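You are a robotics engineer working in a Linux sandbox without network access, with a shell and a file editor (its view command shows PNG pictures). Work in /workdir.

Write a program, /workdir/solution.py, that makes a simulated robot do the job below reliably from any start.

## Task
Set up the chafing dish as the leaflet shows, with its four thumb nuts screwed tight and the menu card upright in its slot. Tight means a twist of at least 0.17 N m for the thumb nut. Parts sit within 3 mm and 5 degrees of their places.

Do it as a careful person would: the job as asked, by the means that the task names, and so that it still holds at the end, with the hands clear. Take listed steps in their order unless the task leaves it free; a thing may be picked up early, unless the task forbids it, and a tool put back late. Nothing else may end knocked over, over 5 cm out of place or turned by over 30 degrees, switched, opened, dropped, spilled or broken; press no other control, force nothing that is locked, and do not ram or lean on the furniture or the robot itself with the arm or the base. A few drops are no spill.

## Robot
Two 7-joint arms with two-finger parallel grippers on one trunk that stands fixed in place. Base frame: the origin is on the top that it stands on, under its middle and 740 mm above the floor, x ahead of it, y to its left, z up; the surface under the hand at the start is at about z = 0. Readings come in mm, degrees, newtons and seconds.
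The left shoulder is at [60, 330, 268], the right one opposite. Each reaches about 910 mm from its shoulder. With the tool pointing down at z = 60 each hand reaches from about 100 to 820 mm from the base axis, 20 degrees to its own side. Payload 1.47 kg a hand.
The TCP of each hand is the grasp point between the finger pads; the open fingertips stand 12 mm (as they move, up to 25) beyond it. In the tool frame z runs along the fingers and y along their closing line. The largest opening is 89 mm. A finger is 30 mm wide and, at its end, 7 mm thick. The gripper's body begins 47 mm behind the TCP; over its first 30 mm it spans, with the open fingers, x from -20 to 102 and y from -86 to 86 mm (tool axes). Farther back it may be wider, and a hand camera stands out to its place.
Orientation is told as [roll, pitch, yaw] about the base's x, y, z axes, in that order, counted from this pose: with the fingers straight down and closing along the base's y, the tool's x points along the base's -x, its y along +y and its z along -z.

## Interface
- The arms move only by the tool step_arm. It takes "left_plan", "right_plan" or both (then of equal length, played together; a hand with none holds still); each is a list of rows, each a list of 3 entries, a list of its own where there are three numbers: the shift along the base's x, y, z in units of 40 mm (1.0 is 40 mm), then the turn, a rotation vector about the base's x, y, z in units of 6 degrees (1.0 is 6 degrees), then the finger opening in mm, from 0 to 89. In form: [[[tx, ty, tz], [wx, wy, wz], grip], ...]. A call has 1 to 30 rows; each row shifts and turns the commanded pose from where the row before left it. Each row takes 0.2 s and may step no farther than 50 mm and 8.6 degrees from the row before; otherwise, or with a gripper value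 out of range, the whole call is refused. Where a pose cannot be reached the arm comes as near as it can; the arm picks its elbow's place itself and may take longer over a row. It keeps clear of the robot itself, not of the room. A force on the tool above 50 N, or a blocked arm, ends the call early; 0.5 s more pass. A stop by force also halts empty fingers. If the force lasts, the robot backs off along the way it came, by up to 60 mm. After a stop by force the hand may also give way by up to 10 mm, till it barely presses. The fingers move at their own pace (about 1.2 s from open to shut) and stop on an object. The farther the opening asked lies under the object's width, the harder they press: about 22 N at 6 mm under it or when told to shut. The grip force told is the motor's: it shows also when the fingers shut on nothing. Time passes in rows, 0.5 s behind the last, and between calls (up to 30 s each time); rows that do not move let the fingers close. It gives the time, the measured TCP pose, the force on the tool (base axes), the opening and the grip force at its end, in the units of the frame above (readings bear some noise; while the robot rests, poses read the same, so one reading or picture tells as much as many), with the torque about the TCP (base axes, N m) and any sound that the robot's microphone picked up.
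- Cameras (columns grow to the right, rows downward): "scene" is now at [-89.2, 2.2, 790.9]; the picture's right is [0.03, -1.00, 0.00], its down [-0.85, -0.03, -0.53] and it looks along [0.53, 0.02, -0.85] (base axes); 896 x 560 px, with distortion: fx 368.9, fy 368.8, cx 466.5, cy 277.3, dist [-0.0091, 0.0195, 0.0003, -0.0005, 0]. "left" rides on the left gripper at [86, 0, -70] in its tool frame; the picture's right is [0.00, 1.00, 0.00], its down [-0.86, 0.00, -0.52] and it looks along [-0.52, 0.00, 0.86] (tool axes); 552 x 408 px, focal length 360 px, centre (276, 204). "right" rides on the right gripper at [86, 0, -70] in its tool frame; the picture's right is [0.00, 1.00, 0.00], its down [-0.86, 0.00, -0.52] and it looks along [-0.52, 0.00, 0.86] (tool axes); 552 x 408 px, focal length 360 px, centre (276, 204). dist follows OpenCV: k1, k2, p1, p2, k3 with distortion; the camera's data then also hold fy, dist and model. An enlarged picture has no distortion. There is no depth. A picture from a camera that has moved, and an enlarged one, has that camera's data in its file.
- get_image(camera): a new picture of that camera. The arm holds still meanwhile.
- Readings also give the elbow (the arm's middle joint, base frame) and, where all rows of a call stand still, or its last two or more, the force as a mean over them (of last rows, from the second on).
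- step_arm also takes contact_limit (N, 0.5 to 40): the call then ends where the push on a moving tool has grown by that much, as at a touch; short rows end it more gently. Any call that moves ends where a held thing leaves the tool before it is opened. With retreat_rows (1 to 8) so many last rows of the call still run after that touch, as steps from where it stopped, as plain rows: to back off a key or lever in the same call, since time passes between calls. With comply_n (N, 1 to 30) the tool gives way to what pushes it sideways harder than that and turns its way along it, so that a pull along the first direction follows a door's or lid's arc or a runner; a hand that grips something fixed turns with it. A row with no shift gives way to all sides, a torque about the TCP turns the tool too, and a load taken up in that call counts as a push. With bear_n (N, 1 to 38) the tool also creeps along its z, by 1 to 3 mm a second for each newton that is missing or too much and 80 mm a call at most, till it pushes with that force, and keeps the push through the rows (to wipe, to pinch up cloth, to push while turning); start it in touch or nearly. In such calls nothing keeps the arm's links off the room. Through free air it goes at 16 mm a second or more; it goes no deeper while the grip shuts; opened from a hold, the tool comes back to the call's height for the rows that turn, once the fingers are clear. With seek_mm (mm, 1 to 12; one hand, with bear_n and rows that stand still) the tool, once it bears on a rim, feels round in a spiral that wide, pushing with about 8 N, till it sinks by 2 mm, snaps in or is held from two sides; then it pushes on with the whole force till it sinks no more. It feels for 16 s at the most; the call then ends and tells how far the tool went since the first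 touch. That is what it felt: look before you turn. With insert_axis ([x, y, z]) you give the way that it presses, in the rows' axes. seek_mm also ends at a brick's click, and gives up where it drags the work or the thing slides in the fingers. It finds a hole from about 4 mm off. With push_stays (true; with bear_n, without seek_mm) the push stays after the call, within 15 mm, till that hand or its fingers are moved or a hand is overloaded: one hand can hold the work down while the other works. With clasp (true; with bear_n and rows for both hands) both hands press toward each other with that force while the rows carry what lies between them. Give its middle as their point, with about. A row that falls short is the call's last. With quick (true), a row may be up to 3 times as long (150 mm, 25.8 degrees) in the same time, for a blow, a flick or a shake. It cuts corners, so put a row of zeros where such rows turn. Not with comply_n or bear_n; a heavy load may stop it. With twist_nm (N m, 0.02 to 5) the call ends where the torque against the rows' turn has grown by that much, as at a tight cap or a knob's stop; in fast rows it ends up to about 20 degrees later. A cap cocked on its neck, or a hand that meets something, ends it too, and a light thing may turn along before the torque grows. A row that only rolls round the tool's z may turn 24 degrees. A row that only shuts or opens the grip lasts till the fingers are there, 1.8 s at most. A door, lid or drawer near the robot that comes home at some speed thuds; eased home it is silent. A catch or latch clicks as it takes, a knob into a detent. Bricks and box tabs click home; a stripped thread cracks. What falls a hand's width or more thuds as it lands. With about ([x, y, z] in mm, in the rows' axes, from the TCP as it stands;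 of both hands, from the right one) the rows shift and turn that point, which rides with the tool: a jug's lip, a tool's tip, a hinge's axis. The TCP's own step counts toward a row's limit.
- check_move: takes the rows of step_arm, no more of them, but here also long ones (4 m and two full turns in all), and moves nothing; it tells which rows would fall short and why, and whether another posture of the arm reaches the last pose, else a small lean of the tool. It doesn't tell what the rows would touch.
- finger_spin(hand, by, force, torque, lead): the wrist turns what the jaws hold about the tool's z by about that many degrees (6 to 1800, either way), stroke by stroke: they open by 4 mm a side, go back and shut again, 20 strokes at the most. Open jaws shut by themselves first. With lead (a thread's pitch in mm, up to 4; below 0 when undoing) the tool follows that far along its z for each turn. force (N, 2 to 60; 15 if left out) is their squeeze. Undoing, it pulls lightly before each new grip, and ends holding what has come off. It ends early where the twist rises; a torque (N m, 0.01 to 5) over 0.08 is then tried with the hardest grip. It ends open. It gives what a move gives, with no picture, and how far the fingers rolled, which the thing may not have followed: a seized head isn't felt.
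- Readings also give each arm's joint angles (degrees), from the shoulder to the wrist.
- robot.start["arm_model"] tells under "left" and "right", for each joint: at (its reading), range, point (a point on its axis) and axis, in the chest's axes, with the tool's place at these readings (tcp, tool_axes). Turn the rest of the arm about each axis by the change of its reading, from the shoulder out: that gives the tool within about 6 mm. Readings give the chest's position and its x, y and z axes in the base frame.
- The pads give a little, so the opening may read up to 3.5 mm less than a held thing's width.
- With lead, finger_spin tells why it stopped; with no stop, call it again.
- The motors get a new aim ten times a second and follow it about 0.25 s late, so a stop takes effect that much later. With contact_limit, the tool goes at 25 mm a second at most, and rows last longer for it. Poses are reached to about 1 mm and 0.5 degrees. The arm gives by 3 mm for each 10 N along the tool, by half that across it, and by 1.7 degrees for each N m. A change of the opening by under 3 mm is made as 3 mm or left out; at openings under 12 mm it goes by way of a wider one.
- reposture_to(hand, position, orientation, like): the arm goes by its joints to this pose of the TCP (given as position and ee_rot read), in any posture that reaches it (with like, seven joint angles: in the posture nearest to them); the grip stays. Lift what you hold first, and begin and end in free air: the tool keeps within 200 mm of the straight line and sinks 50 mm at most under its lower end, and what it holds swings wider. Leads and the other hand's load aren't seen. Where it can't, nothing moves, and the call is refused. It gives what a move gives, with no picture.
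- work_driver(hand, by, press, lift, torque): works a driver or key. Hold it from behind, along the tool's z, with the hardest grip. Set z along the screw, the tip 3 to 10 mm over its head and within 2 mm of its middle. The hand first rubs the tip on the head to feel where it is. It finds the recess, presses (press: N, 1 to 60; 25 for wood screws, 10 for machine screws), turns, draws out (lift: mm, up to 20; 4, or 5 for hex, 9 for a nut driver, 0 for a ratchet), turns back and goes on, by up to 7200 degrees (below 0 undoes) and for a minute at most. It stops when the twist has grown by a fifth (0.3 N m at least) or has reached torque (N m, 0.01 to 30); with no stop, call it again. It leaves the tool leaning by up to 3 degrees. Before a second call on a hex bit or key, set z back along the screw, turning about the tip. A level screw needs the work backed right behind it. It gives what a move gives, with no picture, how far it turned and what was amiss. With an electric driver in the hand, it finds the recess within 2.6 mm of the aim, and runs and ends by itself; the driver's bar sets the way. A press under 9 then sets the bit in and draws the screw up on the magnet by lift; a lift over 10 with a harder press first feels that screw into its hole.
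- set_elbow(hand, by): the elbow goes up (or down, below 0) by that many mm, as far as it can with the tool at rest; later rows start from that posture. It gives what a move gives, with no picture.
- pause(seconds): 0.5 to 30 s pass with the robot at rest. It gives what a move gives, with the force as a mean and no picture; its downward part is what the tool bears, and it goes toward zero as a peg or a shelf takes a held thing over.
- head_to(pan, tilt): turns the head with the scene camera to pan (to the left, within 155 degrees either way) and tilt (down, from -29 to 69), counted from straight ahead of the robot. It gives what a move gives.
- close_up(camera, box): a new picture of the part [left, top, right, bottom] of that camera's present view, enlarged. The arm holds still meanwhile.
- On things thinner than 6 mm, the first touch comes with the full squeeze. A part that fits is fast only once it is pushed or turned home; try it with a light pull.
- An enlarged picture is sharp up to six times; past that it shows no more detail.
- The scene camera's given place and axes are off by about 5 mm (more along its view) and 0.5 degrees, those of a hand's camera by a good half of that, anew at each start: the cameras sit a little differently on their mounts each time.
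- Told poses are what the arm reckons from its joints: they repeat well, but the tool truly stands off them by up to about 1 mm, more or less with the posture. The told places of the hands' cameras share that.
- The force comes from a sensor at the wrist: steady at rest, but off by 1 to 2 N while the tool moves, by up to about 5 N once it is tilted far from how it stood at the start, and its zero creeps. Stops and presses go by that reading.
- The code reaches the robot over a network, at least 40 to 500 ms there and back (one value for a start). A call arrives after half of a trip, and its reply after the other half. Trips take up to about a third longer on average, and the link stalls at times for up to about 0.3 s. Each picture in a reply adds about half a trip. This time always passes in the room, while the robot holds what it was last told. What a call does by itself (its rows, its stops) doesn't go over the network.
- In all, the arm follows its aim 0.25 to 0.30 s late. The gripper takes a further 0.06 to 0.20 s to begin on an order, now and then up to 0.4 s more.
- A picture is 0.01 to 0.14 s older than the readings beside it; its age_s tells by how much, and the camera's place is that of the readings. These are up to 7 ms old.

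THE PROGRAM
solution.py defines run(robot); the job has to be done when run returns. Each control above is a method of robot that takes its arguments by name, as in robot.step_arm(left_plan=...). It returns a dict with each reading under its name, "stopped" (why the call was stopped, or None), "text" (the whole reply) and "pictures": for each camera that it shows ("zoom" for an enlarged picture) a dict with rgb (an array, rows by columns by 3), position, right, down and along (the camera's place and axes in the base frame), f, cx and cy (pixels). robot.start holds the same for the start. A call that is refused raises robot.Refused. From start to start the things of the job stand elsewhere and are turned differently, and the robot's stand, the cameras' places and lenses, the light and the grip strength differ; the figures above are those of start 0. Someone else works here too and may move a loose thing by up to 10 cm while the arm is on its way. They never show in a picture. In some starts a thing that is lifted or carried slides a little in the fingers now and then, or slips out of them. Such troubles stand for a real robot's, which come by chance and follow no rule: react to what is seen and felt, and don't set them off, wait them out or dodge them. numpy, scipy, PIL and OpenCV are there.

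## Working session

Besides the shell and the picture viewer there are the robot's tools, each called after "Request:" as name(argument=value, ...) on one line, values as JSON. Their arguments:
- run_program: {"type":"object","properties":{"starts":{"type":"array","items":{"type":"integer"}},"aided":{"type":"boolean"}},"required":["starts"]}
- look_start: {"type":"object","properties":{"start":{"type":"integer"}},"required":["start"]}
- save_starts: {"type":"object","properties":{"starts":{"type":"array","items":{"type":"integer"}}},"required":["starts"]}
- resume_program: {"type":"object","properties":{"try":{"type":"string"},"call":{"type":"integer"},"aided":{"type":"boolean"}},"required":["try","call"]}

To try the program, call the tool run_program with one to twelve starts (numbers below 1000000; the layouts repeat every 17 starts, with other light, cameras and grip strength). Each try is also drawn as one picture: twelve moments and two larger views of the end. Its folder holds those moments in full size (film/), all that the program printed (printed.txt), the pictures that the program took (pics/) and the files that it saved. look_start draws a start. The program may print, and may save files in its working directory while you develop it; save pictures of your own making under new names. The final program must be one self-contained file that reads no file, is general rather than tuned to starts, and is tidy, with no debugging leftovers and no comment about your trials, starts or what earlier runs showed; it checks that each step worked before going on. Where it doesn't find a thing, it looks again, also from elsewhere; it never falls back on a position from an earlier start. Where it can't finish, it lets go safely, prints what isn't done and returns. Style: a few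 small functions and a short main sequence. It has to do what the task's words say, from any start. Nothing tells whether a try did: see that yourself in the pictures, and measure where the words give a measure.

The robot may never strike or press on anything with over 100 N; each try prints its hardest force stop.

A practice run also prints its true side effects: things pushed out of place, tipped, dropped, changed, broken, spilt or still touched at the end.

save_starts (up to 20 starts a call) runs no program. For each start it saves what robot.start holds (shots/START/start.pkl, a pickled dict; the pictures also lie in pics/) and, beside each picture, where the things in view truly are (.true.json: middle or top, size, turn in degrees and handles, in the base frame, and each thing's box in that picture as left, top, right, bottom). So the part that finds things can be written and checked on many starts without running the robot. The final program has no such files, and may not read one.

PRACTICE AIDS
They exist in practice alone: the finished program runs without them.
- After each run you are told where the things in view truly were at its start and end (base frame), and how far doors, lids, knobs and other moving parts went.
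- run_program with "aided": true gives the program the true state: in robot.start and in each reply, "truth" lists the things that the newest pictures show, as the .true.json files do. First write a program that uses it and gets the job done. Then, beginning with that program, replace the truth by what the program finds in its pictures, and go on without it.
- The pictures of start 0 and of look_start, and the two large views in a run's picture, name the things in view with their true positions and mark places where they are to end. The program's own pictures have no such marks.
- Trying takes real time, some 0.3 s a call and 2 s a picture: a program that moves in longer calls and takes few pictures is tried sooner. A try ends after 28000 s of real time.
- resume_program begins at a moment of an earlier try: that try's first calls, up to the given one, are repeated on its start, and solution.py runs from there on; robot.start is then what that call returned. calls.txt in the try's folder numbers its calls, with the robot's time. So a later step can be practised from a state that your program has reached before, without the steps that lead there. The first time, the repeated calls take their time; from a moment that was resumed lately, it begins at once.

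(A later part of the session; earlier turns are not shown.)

```bash
cd /workdir && cat src/c_vision.py src/d_reach.py
```

```text
# ---------------------------------------------------------------- seeing

ON_TABLE = np.array([30, 30, 0.01, 0.01, 0.01, 15])
ROUGH = np.array([30, 30, 4, 0.5, 0.5, 15])
ANY_WAY = np.array([15, 15, 15, 10, 10, 10])
FIXED = np.full(6, 1e-4)


def blocked(points, eye, solids):
    """Which points are hidden from the eye by these boxes."""
    if not solids:
        return np.zeros(len(points), bool)
    frames, half = np.array([s[0] for s in solids]), np.array([s[1] for s in solids])[..., None] - 0.6
    back = frames[:, :3, :3].transpose(0, 2, 1)
    start, ray = back @ (points.T - frames[:, :3, 3:]), back @ (eye - points).T + 1e-9
    a, b = (-half - start) / ray, (half - start) / ray
    enter, leave = np.minimum(a, b).max(1), np.maximum(a, b).min(1)
    return ((enter < leave) & (enter > 0) & (enter < 1)).any(0)


class Picture:
    """An undistorted picture, as a grey and a yellowness channel, with its camera."""

    def __init__(self, data, mount=EYE, fingers=()):
        self.told = from_axes(data["right"], data["down"], data["along"], data["position"])
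        self.pose = self.told @ mount
        self.f, self.centre = data["f"], np.array([data["cx"], data["cy"]])
        self.fingers = list(fingers)
        rgb = data["rgb"].astype("f")
        smooth = cv2.GaussianBlur(rgb, (0, 0), 1)
        warm, blue = smooth[..., :2].mean(2), smooth[..., 2]
        self.channels = np.array([rgb.mean(2), (warm - blue) / (warm + blue + 12)])
        self.size = np.array(rgb.shape[1::-1])

    def project(self, points):
        local = (points - self.pose[:3, 3]) @ self.pose[:3, :3]
        return local[..., :2] / np.maximum(local[..., 2:], 1) * self.f + self.centre

    def scale(self, points):
        """Pixels to the mm at these points."""
        return self.f / np.maximum((points - self.pose[:3, 3]) @ self.pose[:3, 2], 1)

    def inside(self, pixels, rim=4):
        return ((pixels > rim) & (pixels < self.size - rim)).all(-1)

    def tint(self, part):
        """The yellowness of the picture where the part's middle is."""
        pixels = self.project((part.corners + 2 * part.corners.mean(0)) / 3).astype(int).clip(0, self.size - 1)
        return np.median(self.channels[YELLOW, pixels[:, 1], pixels[:, 0]])

    def edges(self, parts, solids=()):
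        """The parts' unhidden edge samples: points, pixels, inward normals in the picture, signs, channels."""
        eye, samples = self.pose[:3, 3], []
        for part in parts:
            T, rows = part.pose, np.vstack(part.kind.edges or [np.zeros((0, 8))])
            rows = [rows[~blocked(apply(T, rows[:, :3]), eye, part.solids)]]
            for corners, count, sign, channel in part.kind.hulls:
                order = cv2.convexHull(self.project(apply(T, corners)).astype("f"), clockwise=True, returnPoints=False)
                rows.append(outline(corners[order.ravel()], count, sign, channel))
            rows = np.vstack(rows)
            rows[:, :3], rows[:, 3:6] = apply(T, rows[:, :3]), rows[:, 3:6] @ T[:3, :3].T
            rows[:, 6] *= np.where((T[2, 3] > 6) & (rows[:, 7] == GREY), 0.25, 1)
            others = [solid for other in parts if other is not part for solid in other.solids]
            samples.append(rows[~blocked(rows[:, :3], eye, self.fingers + list(solids) + others)])
        rows = np.vstack(samples)
        pixels = self.project(rows[:, :3])
        along = self.project(rows[:, :3] + rows[:, 3:6]) - pixels
        normals = along[:, ::-1] * [1, -1] / (norm(along, axis=1)[:, None] + 1e-9)
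        return rows[:, :3], pixels, normals, rows[:, 6], rows[:, 7].astype(int)

    def match(self, parts, reach, solids):
        """For each edge sample in view: how far (mm) along its normal the picture shows an edge, if at all."""
        sample = self.edges(parts, solids)
        points, pixels, normals, signs, channels = [a[self.inside(sample[1])] for a in sample]
        if not len(points):
            return points, normals, np.zeros(0), np.zeros(0, bool)
        scale = self.scale(points)
        span = np.clip(reach * scale, 2, 45)[:, None]
        steps = np.arange(-int(span.max() + 3), int(span.max() + 3) + 0.1, 0.5)
        sideways = normals[:, ::-1] * [-1, 1]
        profile = np.zeros((len(points), len(steps)))
        for aside, channel in product((-3, -1.5, 0, 1.5, 3), set(channels)):
            grid = (pixels + aside * sideways - 0.5)[:, None] + steps[:, None] * normals[:, None]
            values = cv2.remap(self.channels[channel], grid.astype("f"), None, cv2.INTER_LINEAR,
                               borderMode=cv2.BORDER_REPLICATE)
            profile += values * (channels == channel)[:, None] / 5
        slope = 2 * gaussian_filter1d(profile, 1.6, axis=1, order=1)
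        slope = slope * signs[:, None] + abs(slope) * (1 - abs(signs[:, None]))
        strength = slope / np.where(channels[:, None] == GREY, 0.03 * (profile + 25), 0.008)
        peak = (slope >= np.roll(slope, 1, 1)) & (slope >= np.roll(slope, -1, 1)) & (abs(steps) <= span)
        merit = peak * (strength > 1) * np.sqrt(np.maximum(slope, 0)) * np.exp(-(steps / span) ** 2)
        i, k = np.arange(len(points)), merit.argmax(1).clip(1, len(steps) - 2)
        before, at, after = slope[i, k - 1], slope[i, k], slope[i, k + 1]
        offset = steps[k] + 0.25 * (before - after) / np.minimum(before - 2 * at + after, -1e-9)
        return points, normals, offset / scale, merit[i, k] > 0

    def direction_maps(self, slack):
        """Edge strength within `slack` pixels, for each channel: 16 directions, then 16 of either sign."""
        maps = []
        for image, floor in ((np.log(self.channels[GREY] + 15), 0.035), (self.channels[YELLOW], 0.02)):
            gy, gx = np.gradient(cv2.GaussianBlur(image, (0, 0), max(0.8, slack / 3)))
            size = np.hypot(gx, gy) + 1e-9
            weight = size ** 2 / (size ** 2 + (floor / max(1, slack / 3)) ** 2)
            kernel = np.ones((2 * round(slack) + 1,) * 2, "u1")
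            signed = []
            for a in np.arange(16) * np.pi / 8:
                facing = ((gx * float(np.cos(a)) + gy * float(np.sin(a))) / size - 0.7).clip(0) / 0.3
                near = cv2.dilate((255 * facing * weight).astype("u1"), kernel)
                signed.append(cv2.blur(near, kernel.shape))
            maps += signed + [np.maximum(signed[k], signed[k - 8]) for k in range(16)]
        maps = np.array(maps)
        maps[:, [0, -1]] = maps[:, :, [0, -1]] = 60
        return maps


@dataclass
class Fit:
    move: np.ndarray
    quality: float                                  # the share of the edge samples in view that the pictures show
    count: int
    mount: np.ndarray


def fit(parts, pictures, spread=ON_TABLE, axes=None, solids=(), reach=6, mount_spread=FIXED):
    """The move, of about `spread` along and about `axes`, that lays the parts' edges on the pictures' edges."""
    axes = pose(*parts[0].pose[:3, 3]) if axes is None else axes
    move, mount = EYE, inv(pictures[0].told) @ pictures[0].pose
    prior, x = 1.0 / np.r_[spread, mount_spread] ** 2, np.zeros(12)
    if not parts[0].kind.period and lean(parts[0].pose) < 45:
        prior[5] = 1e6
    for span in np.geomspace(reach, 1, 7):
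        rows, misses, hits, ways = [], [], [], []
        for picture in pictures:
            points, normals, offset, found = picture.match([p.moved(move) for p in parts], span, solids)
            hits.append(found & (abs(offset) < np.maximum(0.7, 1.1 / picture.scale(points))))
            seen = apply(inv(picture.pose), points)
            pull = np.c_[normals, -(normals * seen[:, :2]).sum(1) / seen[:, 2]]
            push = pull @ picture.pose[:3, :3].T @ axes[:3, :3]
            arm = apply(inv(axes), points) - x[:3]
            ways.append(push[:, :2] / (norm(push[:, :2], axis=1)[:, None] + 1e-9))
            rows.append(np.c_[push, np.radians(np.cross(arm, push)), -pull, -np.radians(np.cross(seen, pull))][found])
            misses.append(offset[found])
        J, miss, step = np.vstack(rows), np.concatenate(misses), np.zeros(12)
        for softness in (1, 0.5, 0.3, 0.3):
            weight = 2 / (1 + ((miss - J @ step) / (softness * span)) ** 2) ** 2
            step = np.linalg.solve(J.T * weight @ J + np.diag(prior), J.T @ (weight * miss) - prior * x)
        x += step
        move = axes @ from_twist(x[:6]) @ inv(axes)
        if mount_spread is not FIXED:
            for picture in pictures:
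                picture.pose = picture.told @ mount @ from_twist(x[6:])
    hits, ways = np.concatenate(hits), np.vstack(ways)
    worst = np.linalg.eigvals(np.linalg.solve(ways.T @ ways + np.eye(2), ways.T * hits @ ways + 0.3 * np.eye(2))).real
    return Fit(move, min(hits.sum() / (len(hits) + 3), 1.6 * worst.min()), len(hits), mount @ from_twist(x[6:]))


def likeness(picture, maps, parts, shifts):
    """How well the picture's edges suit the parts, for each of the shifts."""
    points, _, normals, signs, channels = [a[::1 + len(a) // 80] for a in picture.edges(parts)]
    way = np.round(np.arctan2(normals[:, 1], normals[:, 0]) * 8 / np.pi + 8 * (signs < 0)).astype(int) % 16
    seen, moves = apply(inv(picture.pose), points).astype("f"), (shifts @ picture.pose[:3, :3]).astype("f")
    x, y, z = seen.T[:, None] + moves.T[..., None]
    u, v = [(a / z.clip(1) * picture.f + int(centre)).clip(0, int(size) - 1).astype(int)
            for a, centre, size in zip((x, y), picture.centre, picture.size)]
    return maps[32 * channels + 16 * (abs(signs) < 1) + way, v, u].sum(1) / (len(points) + 3)


def search(parts, picture, area, count=4):
    """The likeliest places for a group of parts, given at the origin, within area = (x0, x1, y0, y1)."""
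    kind = parts[0].kind
    step = np.clip(kind.size / 25, 2, 10)
    middle = np.array([np.mean(area[:2]), np.mean(area[2:]), 0])
    maps = picture.direction_maps(np.clip(0.6 * step * picture.scale(middle), 1, 9))
    period = kind.period if lean(parts[0].pose) < 1 else 360
    tile = np.arange(-15, 16) * step
    shifts = np.array(list(product(tile, tile, [0])))
    found, best = [], []
    for x, y in product(*[np.arange(low + tile[-1], high + tile[-1], 31 * step) for low, high in (area[:2], area[2:])]):
        if picture.inside(picture.project(apply(pose(x, y), tile[-1] * oblong(2, 2, 0))), -60).any():
            for yaw in np.arange(0, period or 1, np.degrees(2 * step / kind.size)):
                score = likeness(picture, maps, [part.moved(pose(x, y, 0, yaw)) for part in parts], shifts)
                found += [(score[i], x + shifts[i, 0], y + shifts[i, 1], yaw) for i in np.argsort(score)[:-40:-1]]
    for _, x, y, yaw in sorted(found, reverse=True)[:3000]:
        if len(best) < count and all(np.hypot(x - a, y - b) > step + 10 or 4 < abs(yaw - c) < period - 4
                                     for a, b, c in best):
            best.append((x, y, yaw))
    return [pose(x, y, 0, yaw) for x, y, yaw in best]


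# ---------------------------------------------------------------- the arms' shape and reach

SIDES = {"left": -1, "right": 1}
CAMERA = from_axes([0, 1, 0], [-0.8563, 0, -0.5165], [-0.5165, 0, 0.8563], [86, 0, -70])
LINKS = np.array([[0, 0, 0], [0, 0, 293], [52.5, 0, 0], [-77.5, 0, 342.5], [0, 0, 0], [-76, 0, 97], [0, 0, 150]])
LIMITS = np.array([[-150, -100, -150, 38, -150, 8, -166], [150, 110, 150, 170, 150, 170, 166]])
TOOL = 7
ARM_BALLS = np.array(                               # link, place in the link's frame, radius
    [[1, 0, y, z, 60] for y in (0, 38, 75) for z in (0, 35, 70, 100)]
    + [[1, 0, 0, z, 55] for z in range(140, 300, 40)]
    + [[3, 0, y, 0, 62] for y in (-40, 40)]
    + [[3, -77.5, 0, z, 58] for z in range(20, 340, 50)]
    + [[5, 0, y, 0, 55] for y in (-35, 35)]
    + [[5, -76, 0, z, 55] for z in (0, 45, 90)])
FURNITURE = [block(3000, 3000, -50, 0), block(70, 60, 0, 900, x=-10), block(90, 50, 230, 310, x=15)]
FURNITURE += [block(120, 120, 0, 155, 60, 330 * side) for side in (-1, 1)]


def link_frames(side, joints):
    """The frame of each joint, then that of the tool."""
    T, frames = shifted(EYE, 60, -330 * side, 268), []
    for i, angle in enumerate(np.radians(joints)):
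        c, s, turn = np.cos(angle), np.sin(angle), np.eye(4)
        turn[:3, :3] = [[c, 0, s], [0, 1, 0], [-s, 0, c]] if i % 2 else [[c, -s * side, 0], [s * side, c, 0], [0, 0, 1]]
        frames.append(T @ turn)
        T = shifted(frames[-1], *frames[-1][:3, :3] @ LINKS[i])
    return np.array(frames + [T @ np.diag([-1.0, -1, 1, 1])])


def solve_joints(side, T, swivel, guess=None):
    """The joint angles for tool pose T with the third joint at `swivel`; None if out of reach."""
    wrist = apply(T, [0, 0, -247]) - [60, -330 * side, 268]
    if norm(wrist) > 725:
        return None
    roll = side * (180 - (heading(-T[:3, 0]) - heading(wrist)) % 360)
    joints = np.array([side * heading(wrist) - 0.8 * swivel, 10, swivel, 100, 0, 70, roll] if guess is None else guess)
    free = [0, 1, 3, 4, 5, 6]
    for _ in range(30):
        frames = link_frames(side, joints)
        miss = np.r_[T[:3, 3] - frames[TOOL, :3, 3], 200 * np.radians(turn_between(frames[TOOL], T))]
        if abs(miss).max() < 0.05:
            if guess is None:
                joints[6] = (joints[6] + 180) % 360 - 180
            return joints if ((joints > LIMITS[0]) & (joints < LIMITS[1])).all() else None
        axes = np.array([frames[i, :3, 1] if i % 2 else side * frames[i, :3, 2] for i in free])
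        J = np.vstack([np.cross(axes, frames[TOOL, :3, 3] - frames[free, :3, 3]).T, 200 * axes.T])
        step = np.degrees(np.linalg.solve(J.T @ J + 4 * np.eye(6), J.T @ miss))
        joints[free] += step * min(1, 25 / abs(step).max())
    return None


def raised(joints, angle):
    """The posture with the whole arm swung up about the shoulder."""
    return joints + angle * np.array([0, -1, 0, 0, 0, 1, 0])


def backed(T, height):
    """Tool pose T drawn back by `height`, as straight up as the fingers can go along what they straddle."""
    up = np.array([0, 0, 1.0]) - T[2, 1] * T[:3, 1]
    return shifted(T, *up * height / norm(up))


def fingertip(gap):
    """How far the fingertips stand beyond the TCP at this opening."""
    return np.sqrt(55 ** 2 - (gap / 2 - 9) ** 2) - 30


def finger_solids(T, gap):
    tip, half = fingertip(gap), gap / 2
    return [block(width, thick, foot, top, y=s * (half + aside), frame=T) for s in (-1, 1)
            for width, thick, aside, foot, top in ((31, 8, 4, tip - 12, tip + 1), (33, 15, 7.5, -40, tip - 9),
                                                   (40, 50, 27, -60, tip - 36))]


def hand_balls(gap):
    tip, half = fingertip(gap), gap / 2
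    finger = ([[x, half + 3.5, tip - z, 3.5] for x in (-11.5, -6, 0, 6, 11.5) for z in (3.5, 9)]
              + [[x, half + 6.5, tip - z, 6.5] for x in (-8.5, 0, 8.5) for z in (16, 24, 32)]
              + [[x, half + 18, tip - 44, 11] for x in (-6, 6)]
              + [[0, 37 + 0.74 * half, -43, 17], [0, 28, -72, 25], [0, 15, -105, 37], [0, 12, -145, 42]])
    balls = np.vstack([finger, np.multiply(finger, [1, -1, 1, 1]), [[84, 0, -78, 25], [50, 0, -100, 22]]])
    return np.c_[np.full(len(balls), TOOL), balls]


def load_balls(kind, carried):
    """Points all over a part that rides with the tool."""
    points = [apply(carried @ frame, list(product(*[np.linspace(-h, h, int(h // 14) + 2) for h in half])))
              for frame, half in kind.solids]
    return np.array([[TOOL, *point, 0] for point in np.vstack(points)])


def placed_balls(side, joints, balls):
    frames = link_frames(side, joints)
    frames[:TOOL, :, 1] *= side
    frames = frames[balls[:, 0].astype(int)]
    return np.einsum("nij,nj->ni", frames[:, :3, :3], balls[:, 1:4]) + frames[:, :3, 3], balls[:, 4]


class Room:
    """Boxes to keep clear of."""

    def __init__(self, solids):
        self.frames, self.half = np.array([s[0] for s in solids]), np.array([s[1] for s in solids])

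    def clearance(self, centres, radii):
        local = (centres[None] - self.frames[:, None, :3, 3]) @ self.frames[:, :3, :3]
        outside = np.maximum(abs(local) - self.half[:, None], 0)
        return (np.sqrt(np.einsum("ijk,ijk->ij", outside, outside).min(0)) - radii).min()
```

```bash
cd /workdir && cat src/e_robot.py src/f_finding.py
```

```text
# ---------------------------------------------------------------- the robot

SWIVELS = (0, -20, 20, -40, 40, -60, 60)
PARKED = np.array([26, -16, -45, 105, -11, 85, 0.0])


@dataclass
class Access:
    """A way to a tool pose: the posture in which the arm arrives over it."""
    cost: float
    joints: np.ndarray


class Arm:
    def __init__(self, cell, name):
        self.cell, self.name, self.side = cell, name, SIDES[name]
        self.mount, self.opening, self.width = EYE, 89, 0
        self.load, self.carried = None, EYE             # the part in the hand, and its pose in the tool's frame
        self.source = EYE                               # where that part was taken from

    def read(self, what):
        return np.array(self.cell.state[f"{self.name}_{what}"], float)

    @property
    def tool(self):
        return pose(*self.read("position"), *self.read("ee_rot")[::-1]) @ DOWN

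    @property
    def joints(self):
        return self.read("joint angles")

    @property
    def grips(self):
        return abs(self.read("finger_gap") - self.width) < 2.5

    @property
    def solids(self):
        balls = placed_balls(self.side, self.joints, np.vstack([ARM_BALLS, hand_balls(self.opening)[-8:]]))
        return [(shifted(EYE, *centre), np.full(3, 0.8 * radius)) for centre, radius in zip(*balls)]

    def room(self, but=()):
        others = [solid for arm in self.cell.arms if arm is not self for solid in arm.solids]
        return Room(FURNITURE + others + self.cell.solids(but=(self.load, *but)))

    def order(self, control, **arguments):
        reply = self.cell.call(control, **arguments)
        if self.load:
            self.load.pose = self.tool @ self.carried
            if not self.grips:
                raise Trouble(f"the {self.load.kind.name} has slipped")
        return reply

    def slide(self, T, gap=None, pace=20, pivot=None, **options):
        """Takes the tool to pose T, the TCP or `pivot` going straight; tells why it was stopped, if it was."""
        self.opening = self.opening if gap is None else float(np.clip(gap, 0, 89))
        shift, turn = T[:3, 3] - self.tool[:3, 3], turn_between(self.tool, T)
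        count = int(np.clip(np.ceil(max(norm(shift) / pace, norm(turn) / 3)), 1, 30))
        if pivot is not None:
            shift, options["about"] = apply(T @ inv(self.tool), pivot) - pivot, (pivot - self.tool[:3, 3]).tolist()
        rows = [[(shift / 40 / count).tolist(), (turn / 6 / count).tolist(), self.opening]] * count
        return self.order("step_arm", **{f"{self.name}_plan": rows}, **options)["stopped"]

    def stay(self, count=1, gap=None, **options):
        """Rows that stand still, to work the fingers or to press."""
        self.opening = self.opening if gap is None else float(np.clip(gap, 0, 89))
        return self.order("step_arm", **{f"{self.name}_plan": [[[0, 0, 0], [0, 0, 0], self.opening]] * count}, **options)

    def access(self, T, gap, rise, room):
        """The best posture for coming down to tool pose T from `rise` above it; None if there is none."""
        balls, ways = np.vstack([ARM_BALLS, hand_balls(gap)]), []
        hand = balls[len(ARM_BALLS):]
        if min(room.clearance(apply(backed(T, h), hand[:, 1:4]), hand[:, 4]) for h in (0, rise / 4, rise / 2)) < 0.3:
            return None
        for swivel in SWIVELS:
            low = solve_joints(self.side, T, swivel)
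            high = None if low is None else solve_joints(self.side, backed(T, rise), swivel, low)
            if high is not None:
                free = min(room.clearance(*placed_balls(self.side, joints, ARM_BALLS)) for joints in (low, high))
                strain = max(0, 65 - min(low[3], high[3])) + max(0, abs(low[6]) - 120) / 3 + max(0, 30 - low[5])
                if free > 2:
                    ways.append(Access(abs(swivel) / 4 + strain / 2 + max(0, 40 - free) / 2, high))
                if free > 40:
                    break
        return min(ways, key=lambda way: way.cost, default=None)

    def route(self, goal):
        """Postures to go through from here to `goal`, with the hand and its load well clear of things."""
        room, start = self.room(), self.joints
        moving = np.vstack([hand_balls(self.opening)] + ([load_balls(self.load.kind, self.carried)] if self.load else []))
        for margin, *lifts in sorted(product((25, 12, 3, -8), *[(0, 3, 7, 12, 22, 40)] * 2), key=lambda c: (-c[0], sum(c))):
            balls = np.vstack([ARM_BALLS + [0, 0, 0, 0, min(margin, 0)], moving + [0, 0, 0, 0, max(margin, 1)]])
            path = [start, raised(start, lifts[0]), raised(goal, lifts[1]), goal]
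            steps = [q for a, b in zip(path, path[1:]) for q in np.linspace(a, b, int(abs(a - b)[:6].max() / 2.5
                     + abs(a - b)[6] / 8) + 1, endpoint=False)[1:]]
            if all(room.clearance(*placed_balls(self.side, joints, balls)) > 0 for joints in steps[::3] + steps):
                return [q for a, b in zip(path, path[1:]) if abs(a - b).max() > 0.3
                        for q in np.linspace(a, b, int(abs(a - b)[0] / 60) + 2)[1:]]
        raise Trouble(f"the {self.name} arm has no free path")

    def travel(self, goal):
        for joints in self.route(goal):
            T = link_frames(self.side, joints)[TOOL]
            angles = Rotation.from_matrix((T @ DOWN)[:3, :3]).as_euler("xyz", degrees=True)
            stopped = self.order("reposture_to", hand=self.name, position=T[:3, 3].tolist(),
                                 orientation=angles.tolist(), like=joints.tolist())["stopped"]
            if stopped:
                raise Trouble(f"the {self.name} arm was stopped: {stopped}")

    @property
    def parked(self):
        return distance(self.tool, link_frames(self.side, PARKED)[TOOL]) < 10

    def park(self):
        if not self.parked:
            self.travel(PARKED)

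    def look(self, points=None):
        """A picture from this hand, enlarged on the points if any are given."""
        box = zoom_box(self.tool @ CAMERA, 360, np.array([276, 204]), np.array([552, 408]), points)
        data = self.order("close_up", camera=self.name, box=box)["pictures"]["zoom"]
        return Picture(data, self.mount, finger_solids(self.tool, self.read("finger_gap")))

    def viewpoint(self, point, span, yaws=range(0, 360, 30)):
        """A posture that has the camera look down at the point from `span` away; None if there is none."""
        room, ways = self.room(), []
        for slant, yaw in product((15, 30, 0, 45), yaws):
            eye = pose(*point, yaw, 31.1 - slant) @ DOWN @ CAMERA
            eye[:3, 3] = point - span * eye[:3, 2]
            way = self.access(eye @ inv(CAMERA), 89, 0, room)
            if way and room.clearance(*placed_balls(self.side, way.joints, hand_balls(89))) > 25:
                ways.append((way.cost + abs(slant - 15) / 2 + abs(way.joints - self.joints).max() / 20, way.joints))
        return min(ways, key=lambda way: way[0])[1] if ways else None


def zoom_box(eye, f, centre, size, points):
    """The part of a camera's view that holds the points."""
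    if points is None:
        return [0, 0, *size.tolist()]
    local = apply(inv(eye), points)
    pixels = (local[:, :2] / np.maximum(local[:, 2:], 1) * f + centre).clip(0, size)
    half = size / 2 * np.clip(((np.ptp(pixels, axis=0) + 16) / size).max(), 0.25, 1)
    middle = ((pixels.min(0) + pixels.max(0)) / 2).clip(half, size - half)
    return [*(middle - half).tolist(), *(middle + half).tolist()]


class Cell:
    """The robot, and what it knows of the things on the table."""

    def __init__(self, robot):
        self.robot, self.state, self.parts = robot, dict(robot.start), []
        self.arms = [Arm(self, name) for name in SIDES]
        self.mount, self.head = EYE, robot.start["pictures"]["scene"]

    def call(self, control, **arguments):
        try:
            reply = getattr(self.robot, control)(**arguments)
        except self.robot.Refused as refusal:
            raise Trouble(f"{control} was refused: {refusal}") from None
        self.state.update(reply)
        return reply

    @property
    def tray(self):
        return self.of(TRAY)[0]

    def of(self, kind):
        return [part for part in self.parts if part.kind is kind]

    def group(self, part):
        """The parts that move as one with this part, the lowest first."""
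        return [part.root] + [other for other in self.parts if other.base and other.root is part.root]

    def solids(self, but=()):
        return [solid for part in self.parts if part not in but for solid in part.solids]

    def look(self, points):
        """A picture from the head, enlarged on the points."""
        head = self.head
        box = zoom_box(from_axes(head["right"], head["down"], head["along"], head["position"]), head["f"],
                       np.array([head["cx"], head["cy"]]), np.array(head["rgb"].shape[1::-1]), points)
        data = self.call("close_up", camera="scene", box=box)["pictures"]["zoom"]
        return Picture(data, self.mount, [solid for arm in self.arms for solid in arm.solids])


# ---------------------------------------------------------------- finding things

WORK_AREA = (30, 1050, -600, 680)
SURE = {CAN: 0.5, NUT: 0.35, RACK: 0.4, LEG: 0.45, CARD: 0.45, EASEL: 0.55}


class Lost(Trouble):
    """A part is not where it was thought to be."""

    def __init__(self, part):
        super().__init__(f"the {part.kind.name} is not where it should be")
        self.part = part


def is_sure(kind, found, share=1.0):
    return found.quality > max(0.35, share * SURE.get(kind, 0.6)) and found.count >= 12


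def around(point, reach):
    return point[0] - reach, point[0] + reach, point[1] - reach, point[1] + reach


def area_corners(area, z=0):
    return np.array(list(product(area[:2], area[2:], [z])), float)


def covers(part, point):
    corners, local = apply(inv(part.pose), part.corners), apply(inv(part.pose), point)
    return ((corners.min(0) < local) & (local < corners.max(0)))[:2].all()


def levelled(T, z=0):
    return pose(*T[:2, 3], z, heading(T[:3, 0]))


def move_all(parts, move):
    for part in parts:
        part.pose = move @ part.pose


def detect(cell, group, picture, area, count=1, but=()):
    """Up to `count` poses on the table, clear of known things, at which the picture shows such a group of parts."""
    kind, solids, found = group[0].kind, cell.solids(but), []
    known = [part for part in cell.parts if part not in but]
    fits = [(fit([part.moved(T) for part in group], [picture], ROUGH, solids=solids, reach=10), T)
            for T in search(group, picture, area, 6 * count + 10)]
    for result, T in sorted(fits, key=lambda pair: -pair[0].quality):
        new = group[0].moved(levelled(result.move @ T))
        if is_sure(kind, result) and result.count > 0.1 * kind.size and picture.tint(new) > kind.tint and not any(
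                covers(part, new.pose[:3, 3]) or covers(new, part.pose[:3, 3]) for part in known + found):
            found.append(new)
    return [part.pose for part in found[:count]]


def refit(cell, parts, pictures, spread=ON_TABLE, **options):
    """Fits the parts as one body, and takes their new poses if the pictures bear them out."""
    found = fit(parts, pictures, spread, solids=cell.solids(but=parts), **options)
    if not is_sure(parts[0].kind, found, 0.75):
        return None
    move_all(parts, found.move)
    return found


def survey(cell, picture, area):
    """Adds the parts of the kit that are not yet known."""
    for kind, count in KIT.items():
        missing, contents = count - len(cell.of(kind)), IN_RACK * (kind is RACK)
        for T in detect(cell, [Part(kind, EYE)] + contents, picture, area, missing) if missing else ():
            new = Part(kind, T)
            cell.parts += [new] + [Part(part.kind, T @ part.pose, new) for part in contents]


def views_of(cell, point, reach):
    """Pictures in which to look for something within `reach` of the point: from the head, then from the hands."""
    yield cell.look(area_corners(around(point, reach)))
    for arm in sorted(cell.arms, key=lambda arm: norm(arm.tool[:2, 3] - point[:2])):
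        joints = None if arm.load else arm.viewpoint(np.r_[point[:2], 0], 360)
        if joints is not None:
            arm.travel(joints)
            picture = arm.look()
            arm.park()
            yield picture


def relocate(cell, group, pictures):
    """Looks for a group of parts that someone may have moved along the table; tells whether it was found."""
    root = group[0]
    for picture in pictures:
        upright = [part.moved(inv(levelled(root.pose))) for part in group]
        for T in detect(cell, upright, picture, around(root.pose[:3, 3], 130), but=group):
            turn = min(turns_of(root.kind), key=lambda yaw: norm(turn_between(T @ pose(yaw=yaw), root.pose)))
            move_all(group, T @ pose(yaw=turn) @ inv(root.pose))
            return True
    return False


def find(cell, part):
    """Finds a part again."""
    if not relocate(cell, cell.group(part), views_of(cell, part.root.pose[:3, 3], 130 + part.root.kind.size / 3)):
        raise Trouble(f"the {part.kind.name} can't be found")


def overview(cell):
    for arm in cell.arms:
        arm.park()
    return cell.look(area_corners((130, 900, -480, 480)))


def review(cell):
    """Sees from the head whether things still stand where they stood, and follows those that don't."""
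    picture = overview(cell)
    for group in [cell.group(part) for part in cell.parts if not part.base]:
        root = group[0]
        seen = fit(group, [picture], solids=cell.solids(but=group))
        if seen.count >= 12 and not is_sure(root.kind, seen, 0.75) and lean(root.pose) < 1 and root.pose[2, 3] < 1:
            relocate(cell, group, [cell.look(area_corners(around(root.pose[:3, 3], 130 + root.kind.size / 3)))])


def calibrate(arm):
    """Finds how the hand's camera truly sits, from views of the tray from all sides; tells whether that went well."""
    cell, tray, pictures = arm.cell, arm.cell.tray, []
    for first, x, span in ((0, 0, 330), (90, 90, 200), (180, 0, 330), (270, -90, 200)):
        joints = arm.viewpoint(apply(tray.pose, [x, -11, 12]), span, range(first, first + 90, 30))
        if joints is not None:
            arm.travel(joints)
            pictures.append(arm.look())
            if not refit(cell, [tray], pictures[-1:], ROUGH, reach=15):
                return False
            tray.pose = levelled(tray.pose)
    found = refit(cell, [tray], pictures, [5, 5, 0.1, 0.02, 0.02, 2], reach=8, mount_spread=[3, 3, 3, 0.4, 0.4, 0.4])
    if found and found.quality > 0.65:
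        arm.mount = found.mount
    return arm.mount is not EYE


def get_ready(cell):
    """Finds all the parts and calibrates the cameras on the tray."""
    for arm in cell.arms:
        arm.slide(shifted(arm.tool, z=430 - arm.tool[2, 3]), pace=35)
    cell.call("head_to", pan=0, tilt=52)
    cell.head = cell.call("get_image", camera="scene")["pictures"]["scene"]
    survey(cell, overview(cell), WORK_AREA)
    if not cell.of(TRAY):
        raise Trouble("the burner tray can't be found")
    for arm in cell.arms:
        for _ in range(3):
            done = calibrate(arm)
            arm.park()
            if done:
                break
            find(cell, cell.tray)
    picture = overview(cell)
    cell.mount = fit([cell.tray], [picture], FIXED, reach=15, mount_spread=[5, 5, 7, 0.5, 0.5, 0.5]).mount
    for root in [part for part in cell.parts if not part.base and part is not cell.tray]:
        refit(cell, cell.group(root), [picture], reach=12)
    survey(cell, picture, WORK_AREA)
```

```bash
cd /workdir && cat src/g_handling.py src/h_steps.py src/i_job.py
```

```text
# ---------------------------------------------------------------- taking and setting down

RISE = 100
NEAR = np.array([3, 3, 0.01, 0.01, 0.01, 1])
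PRESS = {"insert_axis": [0, 0, -1]}
TILTS = (0, 12, -12, 24, -24, 36, -36, 48, -48)


@dataclass
class Seat:
    """Where a part belongs on its base, and how deep it goes in."""
    kind: Kind
    base: Part
    local: np.ndarray
    depth: float

    @property
    def pose(self):
        return self.base.pose @ self.local


@dataclass
class Plan:
    cost: float
    arm: Arm
    part: Part
    hold: Hold
    grasp: np.ndarray                               # the tool's pose in the part's frame
    joints: np.ndarray


def grasp_pose(hold, tilt):
    height = hold.low + 15 * (np.cos(np.radians(tilt)) + abs(np.sin(np.radians(tilt))))
    return pose(hold.x, hold.y, height, hold.yaw, tilt) @ DOWN @ pose(z=15 - fingertip(hold.width))


def plan_move(cell, parts, goal, rise, tilts=TILTS):
    """The easiest way to take one of these parts that also serves to set it down at `goal`; None if there is none."""
    kind, best, known = parts[0].kind, None, {}
    rooms = {arm: arm.room() for arm in cell.arms}

    def access(arm, T, gap, height):
        key = arm, gap, (T.round(2) + 0.0).tobytes()
        if key not in known:
            known[key] = arm.access(T, gap, height, rooms[arm])
        return known[key]

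    for tilt, arm, hold in product(tilts, cell.arms, kind.holds):
        grasp, base_cost = grasp_pose(hold, tilt), hold.cost + abs(tilt) * 0.8
        for part, turn in product(parts, turns_of(kind)):
            if best and base_cost >= best.cost:
                break
            take = access(arm, part.pose @ grasp, hold.width + 14, RISE)
            put = take and access(arm, goal @ pose(yaw=turn) @ grasp, hold.width + 8, rise)
            if put:
                cost = base_cost + take.cost + put.cost + abs(take.joints - put.joints).max() / 40
                if not best or cost < best.cost:
                    best = Plan(cost, arm, part, hold, grasp, take.joints)
    return best


def glide(arm, T, **options):
    stopped = arm.slide(T, **options)
    if stopped:
        raise Trouble(f"the {arm.name} hand was stopped: {stopped}")


def settle(arm, goal, slack):
    """Takes the load to pose `goal`, within `slack` if it can; the last small steps are halved, as they overshoot."""
    glide(arm, goal @ inv(arm.carried), contact_limit=8)
    for _ in range(4):
        miss, turn = goal[:3, 3] - arm.load.pose[:3, 3], turn_between(arm.load.pose, goal)
        turn *= abs(turn) > 110 * slack / max(arm.load.kind.size, 80)
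        if norm(miss[:2]) < slack and not turn.any():
            break
        middle = pose(*arm.load.pose[:3, 3])
        glide(arm, middle @ from_twist(0.55 * np.r_[miss[:2], 0, turn]) @ inv(middle) @ arm.tool)


def finger_axes(arm):
    """Upright axes at the pads, with y along the closing line."""
    line = arm.tool[:3, 1]
    ahead = np.cross(line, [0, 0, 1]) / norm(line[:2])
    return from_axes(ahead, line, np.cross(ahead, line), apply(arm.tool, [0, 0, 12]))


def check_load(arm):
    """Sees whether the part still lies in the fingers as it did, and if not, how it lies now."""
    part, axes, pictures = arm.load, finger_axes(arm), [arm.look(arm.load.corners)]
    solids, spread = arm.cell.solids(but=[part]), [1.5, 0.3, 5, 2, 6, 2]
    best = fit([part], pictures, np.full(6, 0.1), solids=solids, reach=2)
    best.quality += 0.1 * (part.kind.size < 100)
    for sunk in (0, 10, 20, 30, 40):
        if not sunk or best.quality < 0.7:
            found = fit([part.moved(pose(z=-sunk))], pictures, spread, axes, solids, reach=8)
            found.move = found.move @ pose(z=-sunk)
            best = max(best, found, key=lambda one: one.quality)
    if not is_sure(part.kind, best, 0.9):
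        raise Lost(part)
    part.pose = best.move @ part.pose
    arm.carried = inv(arm.tool) @ part.pose


def approach(plan):
    """Brings the open fingers down round the part, following it by eye."""
    arm, part, hold = plan.arm, plan.part, plan.hold
    height = max(half[2] + frame[2, 3] for frame, half in part.kind.solids) - hold.low + 10
    for other in arm.cell.arms:
        if other is not arm:
            other.park()
    arm.travel(plan.joints)
    arm.stay(gap=max(hold.width + 30, 70))
    for _ in range(4):
        if not refit(arm.cell, [part], [arm.look(part.corners)], reach=12):
            break
        target = backed(part.pose @ plan.grasp, height)
        if distance(arm.tool, target) < 3:
            return glide(arm, part.pose @ plan.grasp, contact_limit=6)
        glide(arm, target, gap=hold.width + 14)
    raise Lost(part)


def pick(plan):
    arm, part = plan.arm, plan.part
    approach(plan)
    arm.stay(gap=0)
    arm.width = plan.hold.width
    seen = refit(arm.cell, [part], [arm.look(part.corners)], [2, 2, 0.01, 0.5, 0.05, 2], axes=finger_axes(arm), reach=3)
    if not seen or not arm.grips:
        raise Lost(part)
    arm.load, arm.carried, arm.source, part.base = part, inv(arm.tool) @ part.pose, part.pose, None
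    glide(arm, shifted(arm.tool, z=35), pace=12)


def reared(arm, T):
    """The posture that holds the load at pose T with its free end up, which eases the grip; None if there is none."""
    room, grip = arm.room(), pose(*(T @ inv(arm.carried))[:3, 3])
    axis = np.cross(T[:3, 3] - grip[:3, 3], [0, 0, 1])
    for angle in (65, 50, 35):
        turn = grip @ from_twist(np.r_[0, 0, 0, angle * axis / norm(axis)]) @ inv(grip)
        way = arm.access(shifted(turn @ T @ inv(arm.carried), z=25), arm.width, 0, room)
        if way:
            return way.joints


def carry(arm, goal, rise):
    """Takes the load to `rise` over `goal`, turned in the handiest of the ways that come to the same; tells which."""
    room, ways = arm.room(), []
    for turn in turns_of(arm.load.kind):
        way = arm.access(goal @ pose(yaw=turn) @ inv(arm.carried), arm.width + 8, rise, room)
        if way:
            ways.append((way.cost + abs(way.joints - arm.joints).max() / 40, turn, way.joints))
    if not ways:
        raise Trouble(f"the {arm.load.kind.name} can't be set down as it is held")
    _, turn, joints = min(ways, key=lambda way: way[0])
    if arm.load.kind is FRAME and distance(arm.load.pose, goal) > 100:
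        level = goal[2, 3] + rise
        for via in [reared(arm, levelled(T, level)) for T in (arm.load.pose, goal @ pose(yaw=turn))]:
            if via is not None:
                arm.travel(via)
    arm.travel(joints)
    return turn


def sight(arm, base, picture):
    """Corrects the place of the stand by how the picture shows one of its parts."""
    found = refit(arm.cell, [base], [picture], NEAR, reach=5)
    if not found:
        raise Lost(base)
    move_all([part for part in arm.cell.group(base) if part is not base], found.move)


def hover(arm, seat):
    """Brings the load, by eye, to just over its seat; tells by which turn it will sit there."""
    turn = carry(arm, seat.pose, seat.depth + 60)
    for height, slack in ((18, 2), (5, 0.4)):
        sight(arm, seat.base, arm.look())
        check_load(arm)
        settle(arm, shifted(seat.pose @ pose(yaw=turn), z=seat.depth + height), slack)
    return turn


def lower(arm, level, limit=6):
    """Lowers the load till it touches; tells how far over `level` it then is."""
    arm.slide(shifted(arm.tool, z=level - 2 - arm.load.pose[2, 3]), pace=3, contact_limit=limit)
    return arm.load.pose[2, 3] - level


def insert(arm, seat, slack=2.5):
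    """Lowers the load into its seat, feeling for the way in if it lands on the rim."""
    level = seat.pose[2, 3]
    if lower(arm, level) > slack and lower(arm, level) > slack:
        arm.stay(10, bear_n=8, seek_mm=3, **PRESS)
        if lower(arm, level) > slack:
            raise Trouble(f"the {seat.kind.name} doesn't go in")


def withdraw(arm):
    """Opens the fingers and draws them back."""
    arm.load = None
    arm.stay(gap=max(arm.opening, arm.read("finger_gap") + 9))
    glide(arm, backed(arm.tool, 25), pace=8)
    glide(arm, backed(arm.tool, RISE - 25), gap=max(arm.opening, 50))


# ---------------------------------------------------------------- the steps

TIGHT = 0.27
SLOT = pose(0, -102, 12)


def fetch(cell, seat):
    """Takes up a part for the seat; tells which arm has it."""
    loose = [part for part in cell.of(seat.kind) if part.root is not cell.tray]
    plan = plan_move(cell, loose, seat.pose, seat.depth + 60) if loose else None
    if not plan:
        raise Trouble(f"no {seat.kind.name} can be brought to its place")
    pick(plan)
    return plan.arm


def inspect(arm, seat, part, turn):
    """Sees that the part sits in its seat, and notes it as seated."""
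    picture = arm.look()
    sight(arm, seat.base, picture)
    part.pose = seat.pose @ pose(yaw=turn)
    if not refit(arm.cell, [part], [picture], [3, 3, 0.5, 0.3, 0.3, 3], reach=5):
        raise Lost(part)
    if distance(part.pose, seat.pose) > 2.6:
        raise Trouble(f"the {part.kind.name} sits badly")
    part.pose, part.base = levelled(part.pose, seat.pose[2, 3]), seat.base


def put_part(arm, seat):
    part, turn = arm.load, hover(arm, seat)
    insert(arm, seat)
    withdraw(arm)
    inspect(arm, seat, part, turn)


def spin_tight(arm, seat):
    """Spins the nut between the fingers down its stud till it is tight."""
    lowest = (seat.pose @ grasp_pose(NUT.holds[0], 0))[2, 3] + 2.5
    for _ in range(6):
        reply = arm.order("finger_spin", hand=arm.name, by=1080, force=15, torque=TIGHT, lead=1)
        arm.opening = float(arm.read("finger_gap"))
        if "torque asked" in (reply["stopped"] or ""):
            return
        glide(arm, pose(*seat.pose[:2, 3], max(arm.tool[2, 3], lowest), heading(-arm.tool[:3, 0])) @ DOWN)
    raise Trouble("the thumb nut doesn't get tight")


def put_nut(arm, seat):
    nut, turn = arm.load, hover(arm, seat)
    insert(arm, seat, slack=7.5)
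    if lean(arm.tool @ DOWN) > 3:
        withdraw(arm)
        nut.pose = shifted(seat.pose, z=5)
        plan = plan_move(arm.cell, [nut], nut.pose, RISE, tilts=[0])
        if not plan:
            raise Trouble("the thumb nut can't be reached from straight above")
        approach(plan)
        arm = plan.arm
    arm.load = None
    spin_tight(arm, seat)
    withdraw(arm)
    inspect(arm, seat, nut, turn)


def beside_slot(cell, y, z, gap):
    """Brings a hand to the slot's side of the stand, the fingers' narrow sides at y and their tips at z on the tray."""
    ways = []
    for arm, tilt in product(cell.arms, (0, 8, -8)):
        local = pose(0, y, z, 90, tilt) @ DOWN @ pose(x=15.5, z=-fingertip(gap))
        way = arm.access(cell.tray.pose @ local, gap, 60, arm.room())
        if way:
            ways.append((way.cost + abs(tilt) + 10 * arm.parked, arm, local, way.joints))
    if not ways:
        raise Trouble("the slot's side of the stand can't be reached")
    _, arm, local, joints = min(ways, key=lambda way: way[0])
    for other in cell.arms:
        if other is not arm:
            other.park()
    arm.travel(joints)
    arm.stay(gap=gap)
    sight(arm, cell.tray, arm.look())
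    glide(arm, cell.tray.pose @ local, contact_limit=4)
    return arm


def along_tray(arm, y):
    return shifted(arm.tool, *y * arm.cell.tray.pose[:3, 1])


def leaning_seat(cell):
    """The seat in which the card is wedged in the slot, leaning out for the hand to clear the frame; None if none."""
    ways = []
    for angle in (15, 17, 19):
        sunk = (4.8 - 4 * np.cos(np.radians(angle))) / np.sin(np.radians(angle))
        seat = Seat(CARD, cell.tray, SLOT @ pose(y=-2.4, z=12, roll=angle) @ pose(y=2, z=-sunk), sunk)
        plan = plan_move(cell, cell.of(CARD), shifted(seat.pose, *1.5 * cell.tray.pose[:3, 1]), seat.depth + 60)
        if plan and plan.cost < 38:
            ways.append((plan.cost + angle, seat))
    return min(ways, key=lambda way: way[0])[1] if ways else None


def card_seat(cell):
    """The card's leaning seat; if that is out of reach, the stand is first pushed a little nearer."""
    for _ in range(2):
        seat = leaning_seat(cell)
        if seat:
            return seat
        arm = beside_slot(cell, -118, 4, 60)
        glide(arm, along_tray(arm, 6 + 20), pace=4, contact_limit=40)
        move_all(cell.group(cell.tray), pose(*20 * cell.tray.pose[:3, 1]))
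        glide(arm, along_tray(arm, -8))
        withdraw(arm)
        sight(arm, cell.tray, arm.look())
    return leaning_seat(cell)


def put_card(arm, seat):
    card, level = arm.load, seat.pose[2, 3]
    turn = hover(arm, seat)
    glide(arm, along_tray(arm, 0.7))
    if lower(arm, level, 3) > 1:
        arm.slide(along_tray(arm, -2), pace=0.5, bear_n=3, **PRESS)
    withdraw(arm)
    inspect_card(arm, seat, card, turn)


def inspect_card(arm, seat, card, turn):
    cell = arm.cell
    card.pose = seat.pose @ pose(yaw=turn)
    refit(cell, [card], [arm.look(card.corners)], [2, 2, 3, 5, 5, 3], reach=5)
    arm = beside_slot(cell, -126, 60, 20)
    arm.slide(along_tray(arm, 21), pace=1.5, contact_limit=3)
    glide(arm, along_tray(arm, -5))
    card.pose = cell.tray.pose @ SLOT
    glide(arm, shifted(arm.tool, z=25))
    glide(arm, along_tray(arm, 18))
    arm.slide(shifted(arm.tool, z=-22), pace=2, contact_limit=4)
    withdraw(arm)
    inspect(arm, Seat(CARD, cell.tray, SLOT, 12), card, 0)


# ---------------------------------------------------------------- the job

def steps(cell):
    """The seats of each of the leaflet's steps, in its order."""
    tray, frame, pan = cell.tray, cell.of(FRAME)[0], cell.of(PAN)[0]
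    yield [Seat(CAN, tray, pose(x, 0, 12), 12) for x in (-55, 55)]
    yield [Seat(LEG, tray, pose(x, y, 12), 22) for x, y in SOCKETS]
    yield [Seat(FRAME, tray, pose(z=112), 9)]
    yield [Seat(NUT, frame, pose(x, y, 12), 9) for x, y in SOCKETS]
    yield [Seat(PAN, frame, pose(z=-31), 43)]
    yield [Seat(DISH, pan, pose(x, 0, 3), 43) for x in (-53, 53)]
    yield [Seat(LID, dish, pose(z=59), 5) for dish in cell.of(DISH)]
    yield [card_seat(cell)]


def recover(cell, trouble):
    """Gets the hands clear and finds what was lost."""
    lost = trouble.part if isinstance(trouble, Lost) else None
    for arm in cell.arms:
        if arm.load:
            part, arm.load = arm.load, None
            arm.stay(6)
            if arm.read("finger_gap") > 2:
                arm.load, arm.width = part, arm.read("finger_gap")
                glide(arm, backed(arm.tool, 50))
                check_load(arm)
                continue
            lost = part
        if not arm.parked:
            withdraw(arm)
            arm.park()
    if lost:
        find(cell, lost)


def fill(cell, seat):
    put = {NUT: put_nut, CARD: put_card}.get(seat.kind, put_part)
    for _ in range(6):
        try:
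            return put(next((arm for arm in cell.arms if arm.load), None) or fetch(cell, seat), seat)
        except Trouble as trouble:
            print(trouble)
            recover(cell, trouble)
    raise Trouble(f"the {seat.kind.name} couldn't be seated")


def run(robot):
    cell = Cell(robot)
    try:
        get_ready(cell)
        for seats in steps(cell):
            review(cell)
            for seat in sorted(seats, key=lambda seat: -norm(seat.pose[:2, 3])):
                fill(cell, seat)
    except Trouble as trouble:
        print(f"Not done: {trouble}")
```

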